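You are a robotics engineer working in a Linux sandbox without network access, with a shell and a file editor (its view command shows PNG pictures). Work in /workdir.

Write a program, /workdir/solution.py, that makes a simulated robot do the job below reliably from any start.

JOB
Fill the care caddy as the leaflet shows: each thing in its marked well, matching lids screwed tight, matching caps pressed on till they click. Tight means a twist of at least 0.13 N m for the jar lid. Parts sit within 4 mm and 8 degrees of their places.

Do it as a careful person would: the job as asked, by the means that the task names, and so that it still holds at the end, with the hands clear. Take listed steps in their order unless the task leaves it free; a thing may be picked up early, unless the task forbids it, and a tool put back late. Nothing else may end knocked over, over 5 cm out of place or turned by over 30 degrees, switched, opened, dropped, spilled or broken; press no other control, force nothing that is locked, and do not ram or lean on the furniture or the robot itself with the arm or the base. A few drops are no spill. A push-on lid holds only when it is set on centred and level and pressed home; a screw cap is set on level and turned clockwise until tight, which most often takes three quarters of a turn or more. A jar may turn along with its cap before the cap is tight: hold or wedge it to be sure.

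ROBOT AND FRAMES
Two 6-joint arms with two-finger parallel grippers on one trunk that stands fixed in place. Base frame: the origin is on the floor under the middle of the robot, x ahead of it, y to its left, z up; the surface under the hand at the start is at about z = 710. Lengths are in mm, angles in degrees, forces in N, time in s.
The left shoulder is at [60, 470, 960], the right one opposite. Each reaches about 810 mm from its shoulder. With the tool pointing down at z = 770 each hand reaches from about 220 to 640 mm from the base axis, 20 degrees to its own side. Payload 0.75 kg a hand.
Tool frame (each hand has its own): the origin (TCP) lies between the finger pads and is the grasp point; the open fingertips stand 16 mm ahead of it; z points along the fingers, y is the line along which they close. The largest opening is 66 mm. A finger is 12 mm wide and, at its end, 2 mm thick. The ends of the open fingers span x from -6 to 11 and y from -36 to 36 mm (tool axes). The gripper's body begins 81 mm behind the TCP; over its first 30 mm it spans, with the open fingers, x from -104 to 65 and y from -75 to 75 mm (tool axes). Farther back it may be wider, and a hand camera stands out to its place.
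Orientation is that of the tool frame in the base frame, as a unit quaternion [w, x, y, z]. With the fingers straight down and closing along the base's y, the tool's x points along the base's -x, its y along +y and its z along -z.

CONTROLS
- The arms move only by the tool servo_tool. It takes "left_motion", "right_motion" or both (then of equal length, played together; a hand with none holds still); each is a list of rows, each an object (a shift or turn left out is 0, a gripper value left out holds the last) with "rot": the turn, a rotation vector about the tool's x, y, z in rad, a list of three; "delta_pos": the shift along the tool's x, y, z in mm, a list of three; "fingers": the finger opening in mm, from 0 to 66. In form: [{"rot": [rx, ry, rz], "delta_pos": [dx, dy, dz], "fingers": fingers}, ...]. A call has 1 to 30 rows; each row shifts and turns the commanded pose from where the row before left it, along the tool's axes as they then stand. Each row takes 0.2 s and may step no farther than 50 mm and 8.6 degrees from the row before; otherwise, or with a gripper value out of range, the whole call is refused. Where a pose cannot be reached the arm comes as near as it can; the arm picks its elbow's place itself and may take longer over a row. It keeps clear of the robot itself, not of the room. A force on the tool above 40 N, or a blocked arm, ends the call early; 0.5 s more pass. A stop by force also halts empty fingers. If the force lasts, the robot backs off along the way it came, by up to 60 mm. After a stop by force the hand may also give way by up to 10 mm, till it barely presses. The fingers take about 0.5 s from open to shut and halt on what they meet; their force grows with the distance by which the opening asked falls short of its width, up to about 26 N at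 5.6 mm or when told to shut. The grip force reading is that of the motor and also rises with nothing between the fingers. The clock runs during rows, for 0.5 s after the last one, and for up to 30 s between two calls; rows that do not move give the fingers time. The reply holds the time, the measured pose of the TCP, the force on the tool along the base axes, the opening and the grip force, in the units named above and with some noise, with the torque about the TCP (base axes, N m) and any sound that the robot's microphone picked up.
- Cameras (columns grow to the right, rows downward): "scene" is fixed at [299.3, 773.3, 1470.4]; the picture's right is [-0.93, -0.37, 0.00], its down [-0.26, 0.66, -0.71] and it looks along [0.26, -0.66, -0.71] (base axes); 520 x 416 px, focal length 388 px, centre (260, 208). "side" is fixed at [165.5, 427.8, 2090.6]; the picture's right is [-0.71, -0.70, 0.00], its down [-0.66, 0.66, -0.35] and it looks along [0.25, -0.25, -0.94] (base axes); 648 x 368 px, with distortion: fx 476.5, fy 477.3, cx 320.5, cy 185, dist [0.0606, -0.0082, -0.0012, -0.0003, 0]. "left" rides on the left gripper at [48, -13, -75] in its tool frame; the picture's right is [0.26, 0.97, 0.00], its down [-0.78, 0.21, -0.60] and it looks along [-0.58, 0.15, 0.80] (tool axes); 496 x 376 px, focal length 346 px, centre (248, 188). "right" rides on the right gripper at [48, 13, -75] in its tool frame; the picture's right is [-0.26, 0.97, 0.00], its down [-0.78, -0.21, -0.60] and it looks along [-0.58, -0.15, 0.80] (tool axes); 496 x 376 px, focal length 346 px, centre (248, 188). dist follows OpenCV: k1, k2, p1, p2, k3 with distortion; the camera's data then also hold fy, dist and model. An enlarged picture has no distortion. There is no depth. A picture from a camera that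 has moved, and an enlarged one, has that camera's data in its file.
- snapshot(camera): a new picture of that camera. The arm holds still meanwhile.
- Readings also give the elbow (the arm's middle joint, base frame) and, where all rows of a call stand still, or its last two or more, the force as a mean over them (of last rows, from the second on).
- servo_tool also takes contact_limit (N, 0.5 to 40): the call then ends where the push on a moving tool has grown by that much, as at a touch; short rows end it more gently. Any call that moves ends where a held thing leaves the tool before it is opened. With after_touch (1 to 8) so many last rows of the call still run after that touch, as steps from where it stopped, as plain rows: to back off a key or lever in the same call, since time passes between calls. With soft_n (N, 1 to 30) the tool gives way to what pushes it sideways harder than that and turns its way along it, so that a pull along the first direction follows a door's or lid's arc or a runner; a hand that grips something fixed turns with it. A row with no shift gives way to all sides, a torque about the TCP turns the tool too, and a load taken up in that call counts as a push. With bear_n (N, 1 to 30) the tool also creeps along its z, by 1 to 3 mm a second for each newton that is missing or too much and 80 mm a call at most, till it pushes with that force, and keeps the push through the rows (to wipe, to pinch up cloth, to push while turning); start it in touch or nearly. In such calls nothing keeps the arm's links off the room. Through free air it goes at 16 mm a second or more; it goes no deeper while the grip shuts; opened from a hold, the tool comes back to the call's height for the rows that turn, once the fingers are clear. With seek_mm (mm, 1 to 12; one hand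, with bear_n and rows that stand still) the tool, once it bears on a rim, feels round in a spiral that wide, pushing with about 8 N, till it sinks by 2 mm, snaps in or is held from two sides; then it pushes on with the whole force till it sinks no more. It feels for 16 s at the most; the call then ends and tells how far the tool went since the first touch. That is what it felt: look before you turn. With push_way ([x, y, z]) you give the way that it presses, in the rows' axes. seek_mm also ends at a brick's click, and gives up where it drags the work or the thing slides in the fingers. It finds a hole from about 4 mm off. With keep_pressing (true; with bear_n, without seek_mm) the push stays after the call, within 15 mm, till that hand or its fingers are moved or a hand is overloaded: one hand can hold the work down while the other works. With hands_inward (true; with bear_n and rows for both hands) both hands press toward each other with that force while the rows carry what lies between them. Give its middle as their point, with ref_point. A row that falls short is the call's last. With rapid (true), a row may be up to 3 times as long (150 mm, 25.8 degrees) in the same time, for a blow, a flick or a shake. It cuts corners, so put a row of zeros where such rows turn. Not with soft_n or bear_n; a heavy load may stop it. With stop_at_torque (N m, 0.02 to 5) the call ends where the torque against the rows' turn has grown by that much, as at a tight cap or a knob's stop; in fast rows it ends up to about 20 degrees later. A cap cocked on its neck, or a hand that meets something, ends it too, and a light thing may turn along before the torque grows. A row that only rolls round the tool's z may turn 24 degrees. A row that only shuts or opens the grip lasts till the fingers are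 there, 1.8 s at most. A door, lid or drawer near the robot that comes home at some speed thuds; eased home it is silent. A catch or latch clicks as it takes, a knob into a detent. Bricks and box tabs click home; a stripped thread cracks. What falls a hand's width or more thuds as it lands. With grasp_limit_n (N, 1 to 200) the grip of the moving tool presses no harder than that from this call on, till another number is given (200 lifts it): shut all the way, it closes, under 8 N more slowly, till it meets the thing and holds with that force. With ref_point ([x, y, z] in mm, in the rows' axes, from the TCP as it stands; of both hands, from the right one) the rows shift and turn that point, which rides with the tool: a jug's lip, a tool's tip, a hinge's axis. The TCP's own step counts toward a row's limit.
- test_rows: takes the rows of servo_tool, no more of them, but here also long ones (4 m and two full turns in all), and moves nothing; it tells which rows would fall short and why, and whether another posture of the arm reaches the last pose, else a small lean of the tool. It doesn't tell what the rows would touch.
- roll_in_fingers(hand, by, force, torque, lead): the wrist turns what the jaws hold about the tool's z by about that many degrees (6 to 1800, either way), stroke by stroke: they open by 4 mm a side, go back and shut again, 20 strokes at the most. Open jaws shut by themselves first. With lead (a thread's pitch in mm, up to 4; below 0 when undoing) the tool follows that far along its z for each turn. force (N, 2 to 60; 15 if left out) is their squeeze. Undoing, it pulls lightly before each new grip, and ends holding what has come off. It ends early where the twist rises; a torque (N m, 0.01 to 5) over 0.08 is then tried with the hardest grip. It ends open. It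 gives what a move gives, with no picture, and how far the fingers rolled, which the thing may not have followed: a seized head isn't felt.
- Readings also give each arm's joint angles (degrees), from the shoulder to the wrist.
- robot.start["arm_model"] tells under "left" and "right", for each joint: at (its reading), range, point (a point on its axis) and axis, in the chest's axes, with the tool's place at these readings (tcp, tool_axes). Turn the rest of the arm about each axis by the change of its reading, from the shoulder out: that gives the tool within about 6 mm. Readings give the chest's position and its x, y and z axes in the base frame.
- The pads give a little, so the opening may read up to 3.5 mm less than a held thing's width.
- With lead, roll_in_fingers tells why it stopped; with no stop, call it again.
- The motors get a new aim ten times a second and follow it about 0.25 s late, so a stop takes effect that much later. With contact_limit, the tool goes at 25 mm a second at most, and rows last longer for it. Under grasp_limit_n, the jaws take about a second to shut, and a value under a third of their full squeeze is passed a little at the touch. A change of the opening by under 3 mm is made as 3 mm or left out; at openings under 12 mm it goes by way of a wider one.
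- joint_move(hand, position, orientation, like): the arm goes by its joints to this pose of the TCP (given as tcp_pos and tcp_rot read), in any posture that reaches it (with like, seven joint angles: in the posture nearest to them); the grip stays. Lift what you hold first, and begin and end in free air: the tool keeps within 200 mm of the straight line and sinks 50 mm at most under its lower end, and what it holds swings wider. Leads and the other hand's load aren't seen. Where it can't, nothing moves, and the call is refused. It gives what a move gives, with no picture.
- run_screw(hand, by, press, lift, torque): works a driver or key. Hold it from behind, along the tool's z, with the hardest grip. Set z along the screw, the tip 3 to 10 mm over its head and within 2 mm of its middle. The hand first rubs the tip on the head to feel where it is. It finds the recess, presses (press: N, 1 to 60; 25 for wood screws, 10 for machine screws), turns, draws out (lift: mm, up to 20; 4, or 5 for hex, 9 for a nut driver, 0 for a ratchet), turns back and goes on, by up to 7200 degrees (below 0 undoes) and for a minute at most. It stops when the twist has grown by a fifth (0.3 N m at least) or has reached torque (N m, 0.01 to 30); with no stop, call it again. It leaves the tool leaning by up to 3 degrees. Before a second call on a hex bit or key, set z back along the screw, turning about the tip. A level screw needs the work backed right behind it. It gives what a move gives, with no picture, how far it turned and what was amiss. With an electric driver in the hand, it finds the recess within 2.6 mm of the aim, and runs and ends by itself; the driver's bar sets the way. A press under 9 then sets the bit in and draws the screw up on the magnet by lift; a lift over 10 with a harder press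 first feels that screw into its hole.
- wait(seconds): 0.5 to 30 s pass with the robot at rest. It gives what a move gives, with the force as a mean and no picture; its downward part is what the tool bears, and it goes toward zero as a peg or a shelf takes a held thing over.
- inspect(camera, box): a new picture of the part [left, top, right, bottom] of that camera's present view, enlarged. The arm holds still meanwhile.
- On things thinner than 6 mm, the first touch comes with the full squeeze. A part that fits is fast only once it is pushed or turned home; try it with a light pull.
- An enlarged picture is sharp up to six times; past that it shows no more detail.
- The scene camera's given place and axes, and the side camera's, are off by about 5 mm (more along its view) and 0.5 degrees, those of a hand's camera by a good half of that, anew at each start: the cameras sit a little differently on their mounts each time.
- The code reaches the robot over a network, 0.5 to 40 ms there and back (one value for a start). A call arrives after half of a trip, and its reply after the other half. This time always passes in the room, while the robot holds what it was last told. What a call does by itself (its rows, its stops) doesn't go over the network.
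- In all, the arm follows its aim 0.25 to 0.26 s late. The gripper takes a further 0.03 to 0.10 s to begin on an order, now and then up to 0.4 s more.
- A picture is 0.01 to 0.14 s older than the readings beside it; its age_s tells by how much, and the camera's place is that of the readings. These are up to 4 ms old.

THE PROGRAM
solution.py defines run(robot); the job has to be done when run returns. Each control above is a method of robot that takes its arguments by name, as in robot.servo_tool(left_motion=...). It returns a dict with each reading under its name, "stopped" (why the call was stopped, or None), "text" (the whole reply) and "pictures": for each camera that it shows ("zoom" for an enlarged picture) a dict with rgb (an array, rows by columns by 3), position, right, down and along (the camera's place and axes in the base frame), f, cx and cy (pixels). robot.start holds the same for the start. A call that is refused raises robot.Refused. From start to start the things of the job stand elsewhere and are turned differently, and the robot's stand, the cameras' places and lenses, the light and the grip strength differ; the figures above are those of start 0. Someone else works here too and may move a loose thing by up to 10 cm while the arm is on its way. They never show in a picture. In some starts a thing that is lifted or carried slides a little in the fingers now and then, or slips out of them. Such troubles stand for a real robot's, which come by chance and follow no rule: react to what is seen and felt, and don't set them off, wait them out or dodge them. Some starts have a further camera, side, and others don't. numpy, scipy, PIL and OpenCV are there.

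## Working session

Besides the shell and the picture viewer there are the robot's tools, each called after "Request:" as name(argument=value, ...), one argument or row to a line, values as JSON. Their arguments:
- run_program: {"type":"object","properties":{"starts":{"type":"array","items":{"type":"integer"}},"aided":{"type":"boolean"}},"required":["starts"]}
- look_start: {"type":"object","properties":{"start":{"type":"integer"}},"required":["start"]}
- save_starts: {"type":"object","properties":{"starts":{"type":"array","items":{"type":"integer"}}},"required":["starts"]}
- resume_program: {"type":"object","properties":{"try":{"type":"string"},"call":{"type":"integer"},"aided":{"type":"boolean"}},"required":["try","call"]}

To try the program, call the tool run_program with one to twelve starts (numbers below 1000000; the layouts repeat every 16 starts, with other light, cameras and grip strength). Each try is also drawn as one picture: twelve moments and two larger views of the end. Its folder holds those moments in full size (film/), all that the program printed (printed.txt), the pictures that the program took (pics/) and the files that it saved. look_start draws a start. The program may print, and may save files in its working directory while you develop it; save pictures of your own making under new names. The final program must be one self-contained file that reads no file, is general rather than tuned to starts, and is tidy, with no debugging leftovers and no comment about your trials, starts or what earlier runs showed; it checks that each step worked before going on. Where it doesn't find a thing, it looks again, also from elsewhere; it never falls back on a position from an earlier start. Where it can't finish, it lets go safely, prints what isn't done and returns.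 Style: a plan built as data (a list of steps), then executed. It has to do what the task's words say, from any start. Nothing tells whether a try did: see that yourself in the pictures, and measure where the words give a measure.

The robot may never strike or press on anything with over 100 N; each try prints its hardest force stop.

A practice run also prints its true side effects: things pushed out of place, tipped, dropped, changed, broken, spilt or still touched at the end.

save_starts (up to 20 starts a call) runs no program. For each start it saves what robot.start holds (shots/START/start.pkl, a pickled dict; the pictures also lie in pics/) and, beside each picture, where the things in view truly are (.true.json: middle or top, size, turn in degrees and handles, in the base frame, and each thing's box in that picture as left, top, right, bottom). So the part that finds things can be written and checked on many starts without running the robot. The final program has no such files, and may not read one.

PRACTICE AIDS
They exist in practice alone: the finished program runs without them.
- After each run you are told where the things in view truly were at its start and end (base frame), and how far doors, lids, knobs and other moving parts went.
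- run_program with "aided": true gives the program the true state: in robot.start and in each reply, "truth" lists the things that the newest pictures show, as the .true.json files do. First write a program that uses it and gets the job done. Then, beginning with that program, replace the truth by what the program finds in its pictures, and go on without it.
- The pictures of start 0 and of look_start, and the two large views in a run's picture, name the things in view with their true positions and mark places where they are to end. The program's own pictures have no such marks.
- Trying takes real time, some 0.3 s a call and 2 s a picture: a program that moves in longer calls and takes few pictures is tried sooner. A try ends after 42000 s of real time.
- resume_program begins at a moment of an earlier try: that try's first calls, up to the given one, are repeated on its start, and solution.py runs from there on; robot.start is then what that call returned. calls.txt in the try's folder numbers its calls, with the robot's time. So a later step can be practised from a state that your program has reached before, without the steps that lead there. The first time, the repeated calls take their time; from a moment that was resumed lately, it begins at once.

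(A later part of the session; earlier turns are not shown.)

Request:
run_program(
  starts=[300,301,302,303,304,305,306,307],
)

```text
start 300: the program ran to its end; ended at 1542 s after 1213 calls; force stops 0; side effects: none; picture: runs/043_start300/film.png
truly, at the start (base frame, mm): care caddy middle [514.0, 0.0, 730.0], turned -90.0 degrees; cleaner bottle middle [594.0, 300.0, 763.0], turned -90.0 degrees; protector bottle middle [607.0, 209.0, 763.0], turned 4.0 degrees; freshener bottle middle [468.0, 363.0, 763.0], turned 56.0 degrees; paint dauber middle [600.0, -325.0, 755.0], turned -90.0 degrees; paint dauber middle [549.0, -239.0, 755.0], turned -30.0 degrees; paint dauber middle [600.0, -380.0, 755.0], turned -90.0 degrees; paint dauber middle [600.0, -270.0, 755.0], turned -90.0 degrees; soft sneaker brush middle [437.0, 230.0, 736.0], turned 0.0 degrees; medium sneaker brush middle [300.0, 289.0, 730.0], turned -28.0 degrees; stiff sneaker brush middle [390.0, 454.0, 730.0], turned 176.0 degrees; cream jar middle [538.0, -300.0, 738.0], turned -90.0 degrees; cream jar middle [538.0, -375.0, 738.0], turned -90.0 degrees; cream jar middle [269.0, -113.0, 732.0], turned 130.0 degrees; suede eraser middle [378.0, -399.0, 735.0], turned -70.0 degrees; spray cap middle [534.0, 348.0, 729.0], turned 52.0 degrees
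truly, at the end (base frame, mm): care caddy middle [516.0, 0.0, 730.0], turned -90.0 degrees; cleaner bottle middle [588.0, 127.0, 771.0], turned -106.0 degrees; protector bottle middle [587.0, 69.0, 771.0], turned 13.0 degrees; freshener bottle middle [586.0, 10.0, 771.0], turned -176.0 degrees; paint dauber middle [586.0, -39.0, 763.0], turned -48.0 degrees; paint dauber middle [586.0, -75.0, 763.0], turned -13.0 degrees; paint dauber middle [586.0, -111.0, 763.0], turned -53.0 degrees; paint dauber middle [586.0, -147.0, 763.0], turned -60.0 degrees; soft sneaker brush middle [525.0, 108.0, 744.0], turned -90.0 degrees; medium sneaker brush middle [526.0, -1.0, 744.0], turned 90.0 degrees; stiff sneaker brush middle [524.0, -108.0, 744.0], turned 90.0 degrees; cream jar middle [465.0, 122.0, 746.0], turned -3.0 degrees; cream jar middle [464.0, 48.0, 746.0], turned -93.0 degrees; cream jar middle [464.0, -26.0, 746.0], turned 88.0 degrees; suede eraser middle [463.0, -112.0, 743.0], turned 90.0 degrees; spray cap middle [588.0, 127.0, 811.0], turned 40.0 degrees
The caddy is filled.

start 301: the program ran to its end; ended at 1773 s after 1318 calls; force stops 0; side effects: none; picture: runs/043_start301/film.png
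truly, at the start (base frame, mm): care caddy middle [564.0, 50.0, 730.0], turned -90.0 degrees; cleaner bottle middle [644.0, 350.0, 763.0], turned -90.0 degrees; protector bottle middle [673.0, 300.0, 763.0], turned 167.0 degrees; freshener bottle middle [644.0, 420.0, 763.0], turned -90.0 degrees; paint dauber middle [650.0, -275.0, 755.0], turned -90.0 degrees; paint dauber middle [659.0, -172.0, 755.0], turned -138.0 degrees; paint dauber middle [650.0, -330.0, 755.0], turned -90.0 degrees; paint dauber middle [591.0, -179.0, 755.0], turned -73.0 degrees; soft sneaker brush middle [456.0, 268.0, 736.0], turned -165.0 degrees; medium sneaker brush middle [449.0, 409.0, 736.0], turned 4.0 degrees; stiff sneaker brush middle [434.0, 501.0, 723.0], turned -11.0 degrees; cream jar middle [588.0, -250.0, 738.0], turned -90.0 degrees; cream jar middle [557.0, -347.0, 738.0], turned -159.0 degrees; cream jar middle [410.0, 5.0, 737.0], turned -41.0 degrees; suede eraser middle [407.0, -235.0, 733.0], turned 168.0 degrees; spray cap middle [411.0, 213.0, 727.0], turned -15.0 degrees
truly, at the end (base frame, mm): care caddy middle [528.0, 45.0, 730.0], turned -96.0 degrees; cleaner bottle middle [611.0, 165.0, 771.0], turned -104.0 degrees; protector bottle middle [604.0, 107.0, 771.0], turned 152.0 degrees; freshener bottle middle [599.0, 51.0, 771.0], turned -81.0 degrees; paint dauber middle [594.0, 1.0, 763.0], turned -42.0 degrees; paint dauber middle [590.0, -35.0, 763.0], turned -127.0 degrees; paint dauber middle [586.0, -71.0, 763.0], turned -66.0 degrees; paint dauber middle [583.0, -107.0, 763.0], turned -69.0 degrees; soft sneaker brush middle [548.0, 152.0, 744.0], turned 85.0 degrees; medium sneaker brush middle [536.0, 45.0, 744.0], turned 84.0 degrees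; stiff sneaker brush middle [527.0, -63.0, 744.0], turned -96.0 degrees; cream jar middle [488.0, 172.0, 746.0], turned -9.0 degrees; cream jar middle [481.0, 98.0, 746.0], turned -99.0 degrees; cream jar middle [474.0, 25.0, 746.0], turned -8.0 degrees; suede eraser middle [466.0, -61.0, 743.0], turned 84.0 degrees; spray cap middle [611.0, 165.0, 811.0], turned 139.0 degrees
making room: the yellow jar is not where it was
stiff brush: the stiff brush is not where it was
The caddy is filled.

start 302: the program ran to its end; ended at 1707 s after 1340 calls; force stops 0; side effects: none; picture: runs/043_start302/film.png
truly, at the start (base frame, mm): care caddy middle [514.0, 50.0, 730.0], turned -90.0 degrees; cleaner bottle middle [594.0, 350.0, 763.0], turned -90.0 degrees; protector bottle middle [594.0, 280.0, 763.0], turned -90.0 degrees; freshener bottle middle [594.0, 420.0, 763.0], turned -90.0 degrees; paint dauber middle [531.0, -199.0, 755.0], turned 159.0 degrees; paint dauber middle [589.0, -263.0, 755.0], turned -65.0 degrees; paint dauber middle [555.0, -147.0, 755.0], turned -25.0 degrees; paint dauber middle [600.0, -220.0, 755.0], turned -90.0 degrees; soft sneaker brush middle [437.0, 280.0, 736.0], turned 0.0 degrees; medium sneaker brush middle [439.0, 358.0, 736.0], turned 143.0 degrees; stiff sneaker brush middle [332.0, 318.0, 730.0], turned 101.0 degrees; cream jar middle [538.0, -250.0, 738.0], turned -90.0 degrees; cream jar middle [538.0, -325.0, 738.0], turned -90.0 degrees; cream jar middle [319.0, -53.0, 732.0], turned -102.0 degrees; suede eraser middle [358.0, -336.0, 734.0], turned 31.0 degrees; spray cap middle [543.0, 403.0, 729.0], turned -89.0 degrees
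truly, at the end (base frame, mm): care caddy middle [515.0, 50.0, 730.0], turned -90.0 degrees; cleaner bottle middle [585.0, 178.0, 771.0], turned -117.0 degrees; protector bottle middle [586.0, 119.0, 771.0], turned -81.0 degrees; freshener bottle middle [585.0, 61.0, 771.0], turned -113.0 degrees; paint dauber middle [585.0, 12.0, 763.0], turned 102.0 degrees; paint dauber middle [584.0, -25.0, 763.0], turned 164.0 degrees; paint dauber middle [584.0, -60.0, 763.0], turned -25.0 degrees; paint dauber middle [584.0, -96.0, 763.0], turned -59.0 degrees; soft sneaker brush middle [524.0, 158.0, 744.0], turned -90.0 degrees; medium sneaker brush middle [524.0, 49.0, 744.0], turned -90.0 degrees; stiff sneaker brush middle [523.0, -58.0, 744.0], turned 90.0 degrees; cream jar middle [463.0, 172.0, 746.0], turned -93.0 degrees; cream jar middle [463.0, 98.0, 746.0], turned -3.0 degrees; cream jar middle [462.0, 24.0, 746.0], turned -93.0 degrees; suede eraser middle [462.0, -61.0, 743.0], turned -90.0 degrees; spray cap middle [585.0, 178.0, 811.0], turned -148.0 degrees
purple jar: the fingers missed it
purple jar: the purple jar is not where it was
The caddy is filled.

start 303: the program ran to its end; ended at 1556 s after 1198 calls; force stops 0; side effects: none; picture: runs/043_start303/film.png
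truly, at the start (base frame, mm): care caddy middle [459.0, -94.0, 730.0], turned 4.0 degrees; cleaner bottle middle [520.0, 316.0, 763.0], turned 96.0 degrees; protector bottle middle [578.0, 150.0, 763.0], turned -7.0 degrees; freshener bottle middle [466.0, 429.0, 727.0], turned 180.0 degrees; paint dauber middle [600.0, -375.0, 755.0], turned -90.0 degrees; paint dauber middle [582.0, -241.0, 755.0], turned -176.0 degrees; paint dauber middle [600.0, -430.0, 755.0], turned -90.0 degrees; paint dauber middle [587.0, -301.0, 755.0], turned 58.0 degrees; soft sneaker brush middle [437.0, 180.0, 736.0], turned 0.0 degrees; medium sneaker brush middle [363.0, 333.0, 736.0], turned -146.0 degrees; stiff sneaker brush middle [337.0, 264.0, 733.0], turned 5.0 degrees; cream jar middle [531.0, -334.0, 738.0], turned 166.0 degrees; cream jar middle [538.0, -425.0, 738.0], turned -90.0 degrees; cream jar middle [538.0, -275.0, 738.0], turned -90.0 degrees; suede eraser middle [392.0, -483.0, 732.0], turned -62.0 degrees; spray cap middle [594.0, 307.0, 729.0], turned -83.0 degrees
truly, at the end (base frame, mm): care caddy middle [460.0, -93.0, 730.0], turned 3.0 degrees; cleaner bottle middle [329.0, -31.0, 771.0], turned 52.0 degrees; protector bottle middle [387.0, -27.0, 771.0], turned -52.0 degrees; freshener bottle middle [445.0, -24.0, 771.0], turned 86.0 degrees; paint dauber middle [495.0, -20.0, 763.0], turned -39.0 degrees; paint dauber middle [530.0, -19.0, 763.0], turned -176.0 degrees; paint dauber middle [567.0, -16.0, 763.0], turned -36.0 degrees; paint dauber middle [603.0, -14.0, 763.0], turned 124.0 degrees; soft sneaker brush middle [353.0, -90.0, 744.0], turned -176.0 degrees; medium sneaker brush middle [461.0, -84.0, 744.0], turned 3.0 degrees; stiff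 sneaker brush middle [567.0, -77.0, 744.0], turned -177.0 degrees; cream jar middle [342.0, -152.0, 746.0], turned 90.0 degrees; cream jar middle [416.0, -147.0, 746.0], turned -90.0 degrees; cream jar middle [489.0, -143.0, 746.0], turned -90.0 degrees; suede eraser middle [575.0, -139.0, 743.0], turned 3.0 degrees; spray cap middle [329.0, -31.0, 811.0], turned -111.0 degrees
The caddy is filled.

start 304: the program ran to its end; ended at 1601 s after 1249 calls; force stops 0; side effects: none; picture: runs/043_start304/film.png
truly, at the start (base frame, mm): care caddy middle [514.0, 50.0, 730.0], turned -90.0 degrees; cleaner bottle middle [594.0, 350.0, 763.0], turned -90.0 degrees; protector bottle middle [620.0, 262.0, 763.0], turned -124.0 degrees; freshener bottle middle [532.0, 365.0, 763.0], turned -152.0 degrees; paint dauber middle [600.0, -275.0, 755.0], turned -90.0 degrees; paint dauber middle [607.0, -181.0, 755.0], turned -156.0 degrees; paint dauber middle [600.0, -330.0, 755.0], turned -90.0 degrees; paint dauber middle [509.0, -378.0, 749.0], turned -8.0 degrees; soft sneaker brush middle [437.0, 252.0, 736.0], turned -3.0 degrees; medium sneaker brush middle [298.0, 307.0, 730.0], turned 123.0 degrees; stiff sneaker brush middle [393.0, 456.0, 736.0], turned -81.0 degrees; cream jar middle [538.0, -250.0, 738.0], turned -90.0 degrees; cream jar middle [538.0, -325.0, 738.0], turned -90.0 degrees; cream jar middle [270.0, -138.0, 732.0], turned -57.0 degrees; suede eraser middle [349.0, -260.0, 733.0], turned -147.0 degrees; spray cap middle [526.0, 441.0, 729.0], turned -143.0 degrees
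truly, at the end (base frame, mm): care caddy middle [516.0, 50.0, 730.0], turned -90.0 degrees; cleaner bottle middle [587.0, 177.0, 771.0], turned -108.0 degrees; protector bottle middle [587.0, 119.0, 771.0], turned -139.0 degrees; freshener bottle middle [586.0, 61.0, 771.0], turned 149.0 degrees; paint dauber middle [586.0, 11.0, 763.0], turned -15.0 degrees; paint dauber middle [586.0, -24.0, 763.0], turned -133.0 degrees; paint dauber middle [586.0, -61.0, 763.0], turned -59.0 degrees; paint dauber middle [586.0, -97.0, 763.0], turned 49.0 degrees; soft sneaker brush middle [526.0, 157.0, 744.0], turned -90.0 degrees; medium sneaker brush middle [526.0, 49.0, 744.0], turned -91.0 degrees; stiff sneaker brush middle [524.0, -59.0, 744.0], turned -90.0 degrees; cream jar middle [465.0, 172.0, 746.0], turned -3.0 degrees; cream jar middle [464.0, 98.0, 746.0], turned 87.0 degrees; cream jar middle [464.0, 24.0, 746.0], turned 177.0 degrees; suede eraser middle [464.0, -62.0, 743.0], turned -91.0 degrees; spray cap middle [587.0, 177.0, 811.0], turned -172.0 degrees
The caddy is filled.

start 305: the program ran to its end; ended at 1942 s after 1451 calls; force stops 0; side effects: none; picture: runs/043_start305/film.png
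truly, at the start (base frame, mm): care caddy middle [461.0, -13.0, 730.0], turned 175.0 degrees; cleaner bottle middle [591.0, 291.0, 763.0], turned 68.0 degrees; protector bottle middle [576.0, 141.0, 763.0], turned 39.0 degrees; freshener bottle middle [381.0, 167.0, 763.0], turned -173.0 degrees; paint dauber middle [600.0, -375.0, 755.0], turned -90.0 degrees; paint dauber middle [600.0, -265.0, 755.0], turned -90.0 degrees; paint dauber middle [600.0, -430.0, 755.0], turned -90.0 degrees; paint dauber middle [600.0, -320.0, 755.0], turned -90.0 degrees; soft sneaker brush middle [515.0, 408.0, 723.0], turned -13.0 degrees; medium sneaker brush middle [320.0, 354.0, 723.0], turned 97.0 degrees; stiff sneaker brush middle [354.0, 257.0, 734.0], turned -31.0 degrees; cream jar middle [509.0, -322.0, 738.0], turned -143.0 degrees; cream jar middle [602.0, -209.0, 738.0], turned 83.0 degrees; cream jar middle [239.0, -225.0, 732.0], turned -66.0 degrees; suede eraser middle [443.0, -352.0, 735.0], turned 53.0 degrees; spray cap middle [502.0, 300.0, 729.0], turned 58.0 degrees
truly, at the end (base frame, mm): care caddy middle [434.0, -12.0, 730.0], turned 174.0 degrees; cleaner bottle middle [555.0, -94.0, 771.0], turned 33.0 degrees; protector bottle middle [498.0, -88.0, 771.0], turned 47.0 degrees; freshener bottle middle [439.0, -83.0, 771.0], turned -81.0 degrees; paint dauber middle [390.0, -77.0, 763.0], turned -54.0 degrees; paint dauber middle [354.0, -73.0, 763.0], turned -55.0 degrees; paint dauber middle [319.0, -70.0, 763.0], turned -56.0 degrees; paint dauber middle [283.0, -66.0, 763.0], turned -57.0 degrees; soft sneaker brush middle [543.0, -30.0, 745.0], turned 175.0 degrees; medium sneaker brush middle [434.0, -20.0, 744.0], turned 175.0 degrees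; stiff sneaker brush middle [327.0, -9.0, 744.0], turned -6.0 degrees; cream jar middle [561.0, 28.0, 746.0], turned -8.0 degrees; cream jar middle [487.0, 36.0, 746.0], turned 172.0 degrees; cream jar middle [413.0, 43.0, 746.0], turned 171.0 degrees; suede eraser middle [328.0, 51.0, 743.0], turned -7.0 degrees; spray cap middle [555.0, -94.0, 811.0], turned -22.0 degrees
medium brush: the medium brush is not where it was
The caddy is filled.

start 306: the program ran to its end; ended at 1514 s after 1176 calls; force stops 0; side effects: none; picture: runs/043_start306/film.png
truly, at the start (base frame, mm): care caddy middle [514.0, 0.0, 730.0], turned -90.0 degrees; cleaner bottle middle [594.0, 300.0, 763.0], turned -90.0 degrees; protector bottle middle [476.0, 297.0, 763.0], turned -121.0 degrees; freshener bottle middle [574.0, 352.0, 763.0], turned -172.0 degrees; paint dauber middle [600.0, -325.0, 755.0], turned -90.0 degrees; paint dauber middle [562.0, -215.0, 755.0], turned -179.0 degrees; paint dauber middle [600.0, -380.0, 755.0], turned -90.0 degrees; paint dauber middle [524.0, -247.0, 755.0], turned 20.0 degrees; soft sneaker brush middle [437.0, 230.0, 736.0], turned 0.0 degrees; medium sneaker brush middle [457.0, 419.0, 735.0], turned -27.0 degrees; stiff sneaker brush middle [319.0, 275.0, 730.0], turned -133.0 degrees; cream jar middle [538.0, -300.0, 738.0], turned -90.0 degrees; cream jar middle [508.0, -376.0, 738.0], turned -143.0 degrees; cream jar middle [355.0, -102.0, 736.0], turned -177.0 degrees; suede eraser middle [461.0, -270.0, 735.0], turned 180.0 degrees; spray cap middle [527.0, 370.0, 729.0], turned -90.0 degrees
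truly, at the end (base frame, mm): care caddy middle [516.0, 0.0, 730.0], turned -91.0 degrees; cleaner bottle middle [588.0, 127.0, 771.0], turned -71.0 degrees; protector bottle middle [587.0, 69.0, 771.0], turned 175.0 degrees; freshener bottle middle [586.0, 11.0, 771.0], turned 112.0 degrees; paint dauber middle [585.0, -39.0, 763.0], turned -46.0 degrees; paint dauber middle [586.0, -74.0, 763.0], turned -165.0 degrees; paint dauber middle [585.0, -110.0, 763.0], turned -66.0 degrees; paint dauber middle [585.0, -146.0, 763.0], turned 38.0 degrees; soft sneaker brush middle [526.0, 107.0, 744.0], turned -90.0 degrees; medium sneaker brush middle [524.0, 0.0, 744.0], turned 89.0 degrees; stiff sneaker brush middle [524.0, -109.0, 744.0], turned 89.0 degrees; cream jar middle [465.0, 122.0, 746.0], turned -93.0 degrees; cream jar middle [464.0, 49.0, 746.0], turned -3.0 degrees; cream jar middle [464.0, -25.0, 746.0], turned 87.0 degrees; suede eraser middle [463.0, -112.0, 743.0], turned -91.0 degrees; spray cap middle [588.0, 127.0, 811.0], turned -109.0 degrees
The caddy is filled.

start 307: the program ran to its end; ended at 1611 s after 1263 calls; force stops 0; side effects: none; picture: runs/043_start307/film.png
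truly, at the start (base frame, mm): care caddy middle [514.0, 50.0, 730.0], turned -90.0 degrees; cleaner bottle middle [617.0, 361.0, 763.0], turned -66.0 degrees; protector bottle middle [622.0, 291.0, 763.0], turned -83.0 degrees; freshener bottle middle [498.0, 535.0, 727.0], turned -176.0 degrees; paint dauber middle [617.0, -255.0, 755.0], turned 1.0 degrees; paint dauber middle [600.0, -165.0, 755.0], turned -90.0 degrees; paint dauber middle [600.0, -330.0, 755.0], turned -90.0 degrees; paint dauber middle [600.0, -220.0, 755.0], turned -90.0 degrees; soft sneaker brush middle [392.0, 276.0, 736.0], turned 65.0 degrees; medium sneaker brush middle [445.0, 491.0, 733.0], turned 89.0 degrees; stiff sneaker brush middle [411.0, 376.0, 736.0], turned 18.0 degrees; cream jar middle [538.0, -250.0, 738.0], turned -90.0 degrees; cream jar middle [507.0, -339.0, 738.0], turned -118.0 degrees; cream jar middle [354.0, -25.0, 737.0], turned -140.0 degrees; suede eraser middle [439.0, -423.0, 729.0], turned 94.0 degrees; spray cap middle [527.0, 420.0, 729.0], turned -90.0 degrees
truly, at the end (base frame, mm): care caddy middle [516.0, 50.0, 730.0], turned -90.0 degrees; cleaner bottle middle [588.0, 178.0, 771.0], turned -78.0 degrees; protector bottle middle [587.0, 119.0, 771.0], turned -94.0 degrees; freshener bottle middle [587.0, 62.0, 771.0], turned 141.0 degrees; paint dauber middle [586.0, 12.0, 763.0], turned 5.0 degrees; paint dauber middle [586.0, -24.0, 763.0], turned -62.0 degrees; paint dauber middle [586.0, -60.0, 763.0], turned -63.0 degrees; paint dauber middle [585.0, -96.0, 763.0], turned -76.0 degrees; soft sneaker brush middle [526.0, 159.0, 744.0], turned 89.0 degrees; medium sneaker brush middle [526.0, 50.0, 744.0], turned -91.0 degrees; stiff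 sneaker brush middle [525.0, -59.0, 744.0], turned -90.0 degrees; cream jar middle [465.0, 173.0, 746.0], turned -3.0 degrees; cream jar middle [465.0, 99.0, 746.0], turned -4.0 degrees; cream jar middle [464.0, 25.0, 746.0], turned 176.0 degrees; suede eraser middle [463.0, -62.0, 743.0], turned 90.0 degrees; spray cap middle [588.0, 178.0, 811.0], turned -109.0 degrees
pink cap: the pink cap is not where it was
The caddy is filled.
```

```bash
cd /workdir && ls runs/043_start300 runs/043_start300/film && ls runs/043_start300/pics | tail -6 && head -5 runs/043_start300/calls.txt && tail -5 runs/043_start300/calls.txt && cat dev/mont.py && cat dev/lids.py
```

```text
runs/043_start300:
calls.txt
film
film.png
pics
printed.txt
solution.py

runs/043_start300/film:
00_0s.png
01_41s.png
02_92s.png
03_135s.png
04_256s.png
05_354s.png
06_555s.png
07_765s.png
08_952s.png
09_1113s.png
10_1375s.png
11_1542s.png
985_left.json
985_left.png
988_left.json
988_left.png
997_left.json
997_left.png
1 3.8 s servo_tool
2 6.7 s servo_tool
3 10.6 s servo_tool
4 11.6 s wait
5 11.6 s snapshot
1209 1533.5 s snapshot
1210 1535.5 s servo_tool
1211 1536.5 s wait
1212 1536.5 s snapshot
1213 1542.3 s servo_tool
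import sys,cv2,numpy as np
def mont(ims,cols,out,scale=1):
    ims=[cv2.imread(i) if isinstance(i,str) else i for i in ims]
    ims=[i for i in ims if i is not None]
    ims=[cv2.resize(i,None,fx=scale,fy=scale,interpolation=cv2.INTER_CUBIC if scale>1 else cv2.INTER_AREA) for i in ims]
    h=max(i.shape[0] for i in ims);w=max(i.shape[1] for i in ims)
    rows=(len(ims)+cols-1)//cols
    M=np.zeros((rows*h,cols*w,3),np.uint8)
    for k,i in enumerate(ims):
        M[k//cols*h:k//cols*h+i.shape[0],k%cols*w:k%cols*w+i.shape[1]]=i
    cv2.imwrite(out,M)
if __name__=='__main__':
    mont(sys.argv[4:],int(sys.argv[2]),sys.argv[1],float(sys.argv[3]))
import sys,re
for d in sys.argv[1:]:
    out=[];cur=None
    for l in open(f'{d}/log.txt'):
        r=l.split('] ',1)[-1].strip()
        if r.startswith('SAVE') and 'lid' in r: cur=[];out.append(cur)
        if r.startswith('turned'): cur.append((float(r.split()[1]),'TIGHT' in r,float(re.findall(r'[\d.]+',r.split(']')[0])[-1])))
    s=''
    for c in out:
        t=0;s+=' |'
        for a,T,m in c:
            t+=a
            if T: s+=f' {t:.0f}:{m:.2f}'
    print(d[5:],s)
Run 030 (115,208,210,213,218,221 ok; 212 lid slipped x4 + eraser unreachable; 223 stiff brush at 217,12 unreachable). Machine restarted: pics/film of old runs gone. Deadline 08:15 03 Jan
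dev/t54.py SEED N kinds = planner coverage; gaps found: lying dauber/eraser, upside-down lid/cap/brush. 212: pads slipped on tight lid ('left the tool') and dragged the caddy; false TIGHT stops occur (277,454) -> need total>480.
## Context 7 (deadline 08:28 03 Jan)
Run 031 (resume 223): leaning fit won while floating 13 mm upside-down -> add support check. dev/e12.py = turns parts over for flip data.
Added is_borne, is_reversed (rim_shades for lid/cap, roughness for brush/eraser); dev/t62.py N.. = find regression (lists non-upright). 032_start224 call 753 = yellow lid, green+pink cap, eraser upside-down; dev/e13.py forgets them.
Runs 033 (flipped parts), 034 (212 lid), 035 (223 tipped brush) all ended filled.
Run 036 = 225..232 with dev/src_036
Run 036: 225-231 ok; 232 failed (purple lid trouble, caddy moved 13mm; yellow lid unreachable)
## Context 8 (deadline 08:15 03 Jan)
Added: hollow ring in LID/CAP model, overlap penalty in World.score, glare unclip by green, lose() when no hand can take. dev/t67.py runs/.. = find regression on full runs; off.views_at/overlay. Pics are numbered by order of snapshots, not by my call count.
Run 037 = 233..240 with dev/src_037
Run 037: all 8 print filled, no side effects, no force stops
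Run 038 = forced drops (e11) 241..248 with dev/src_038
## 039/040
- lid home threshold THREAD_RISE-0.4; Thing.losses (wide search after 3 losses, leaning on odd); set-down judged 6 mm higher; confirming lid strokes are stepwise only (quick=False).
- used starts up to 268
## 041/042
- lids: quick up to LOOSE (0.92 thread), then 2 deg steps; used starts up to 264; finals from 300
```

View /workdir/runs/043_start305/film.png

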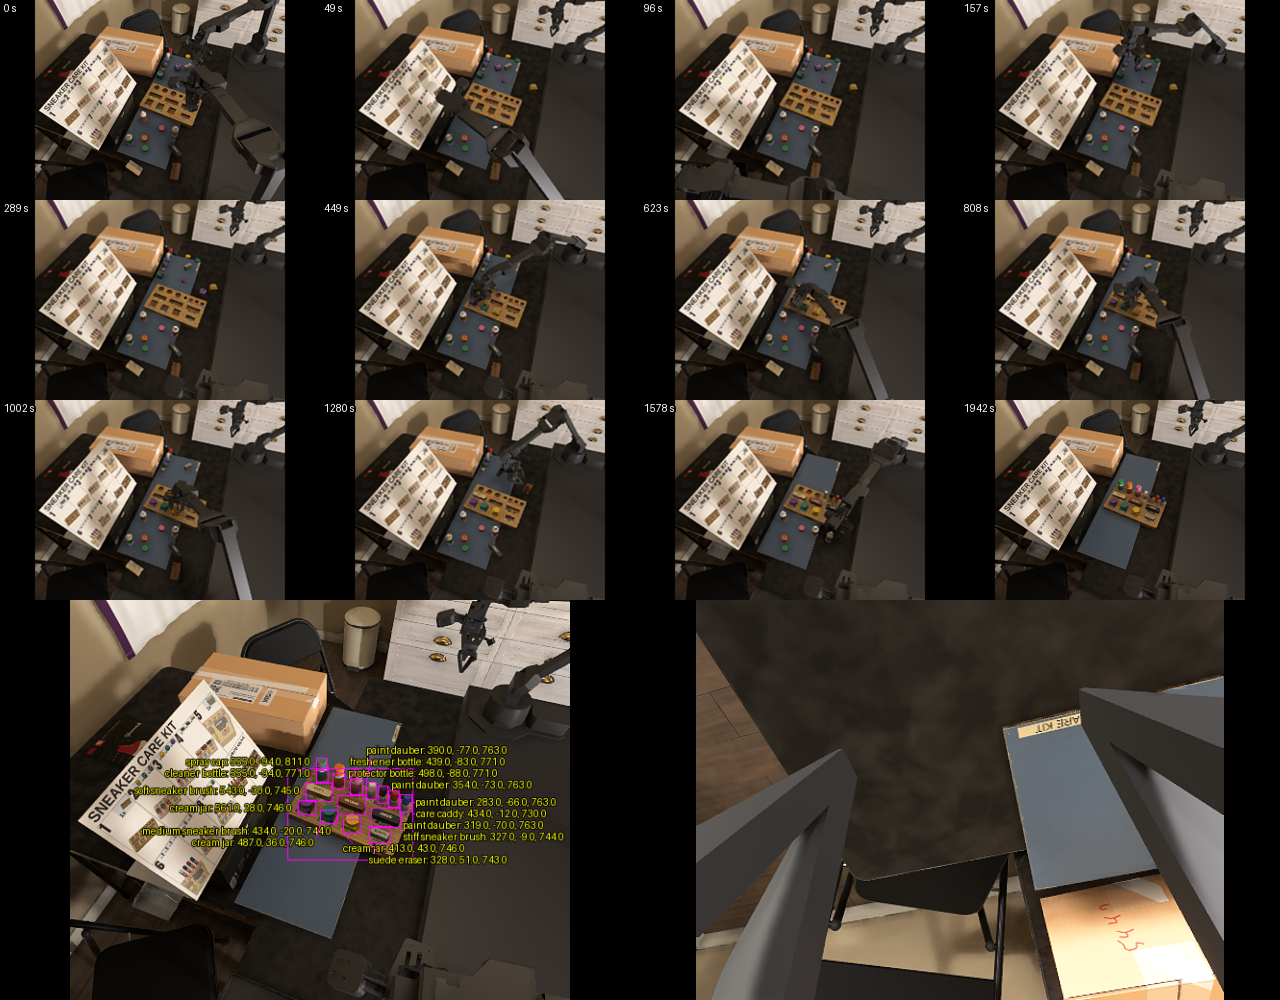

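```bash
cd /workdir; cmp solution.py runs/043_start300/solution.py && echo same; f=""; for s in 300 301 302 303 304 305 306 307; do p=$(ls runs/043_start$s/pics/*.png | sort -t/ -k4 -n | tail -1); echo $p; f="$f $p"; done; set -- $f; python3 dev/mont.py v/fin_a.png 2 1.6 $1 $2 $3 $4; python3 dev/mont.py v/fin_b.png 2 1.6 $5 $6 $7 $8
```

```text
same
runs/043_start300/pics/1273_right.png
runs/043_start301/pics/1381_right.png
runs/043_start302/pics/1402_right.png
runs/043_start303/pics/1260_right.png
runs/043_start304/pics/1311_right.png
runs/043_start305/pics/1516_right.png
runs/043_start306/pics/1237_right.png
runs/043_start307/pics/1324_right.png
```

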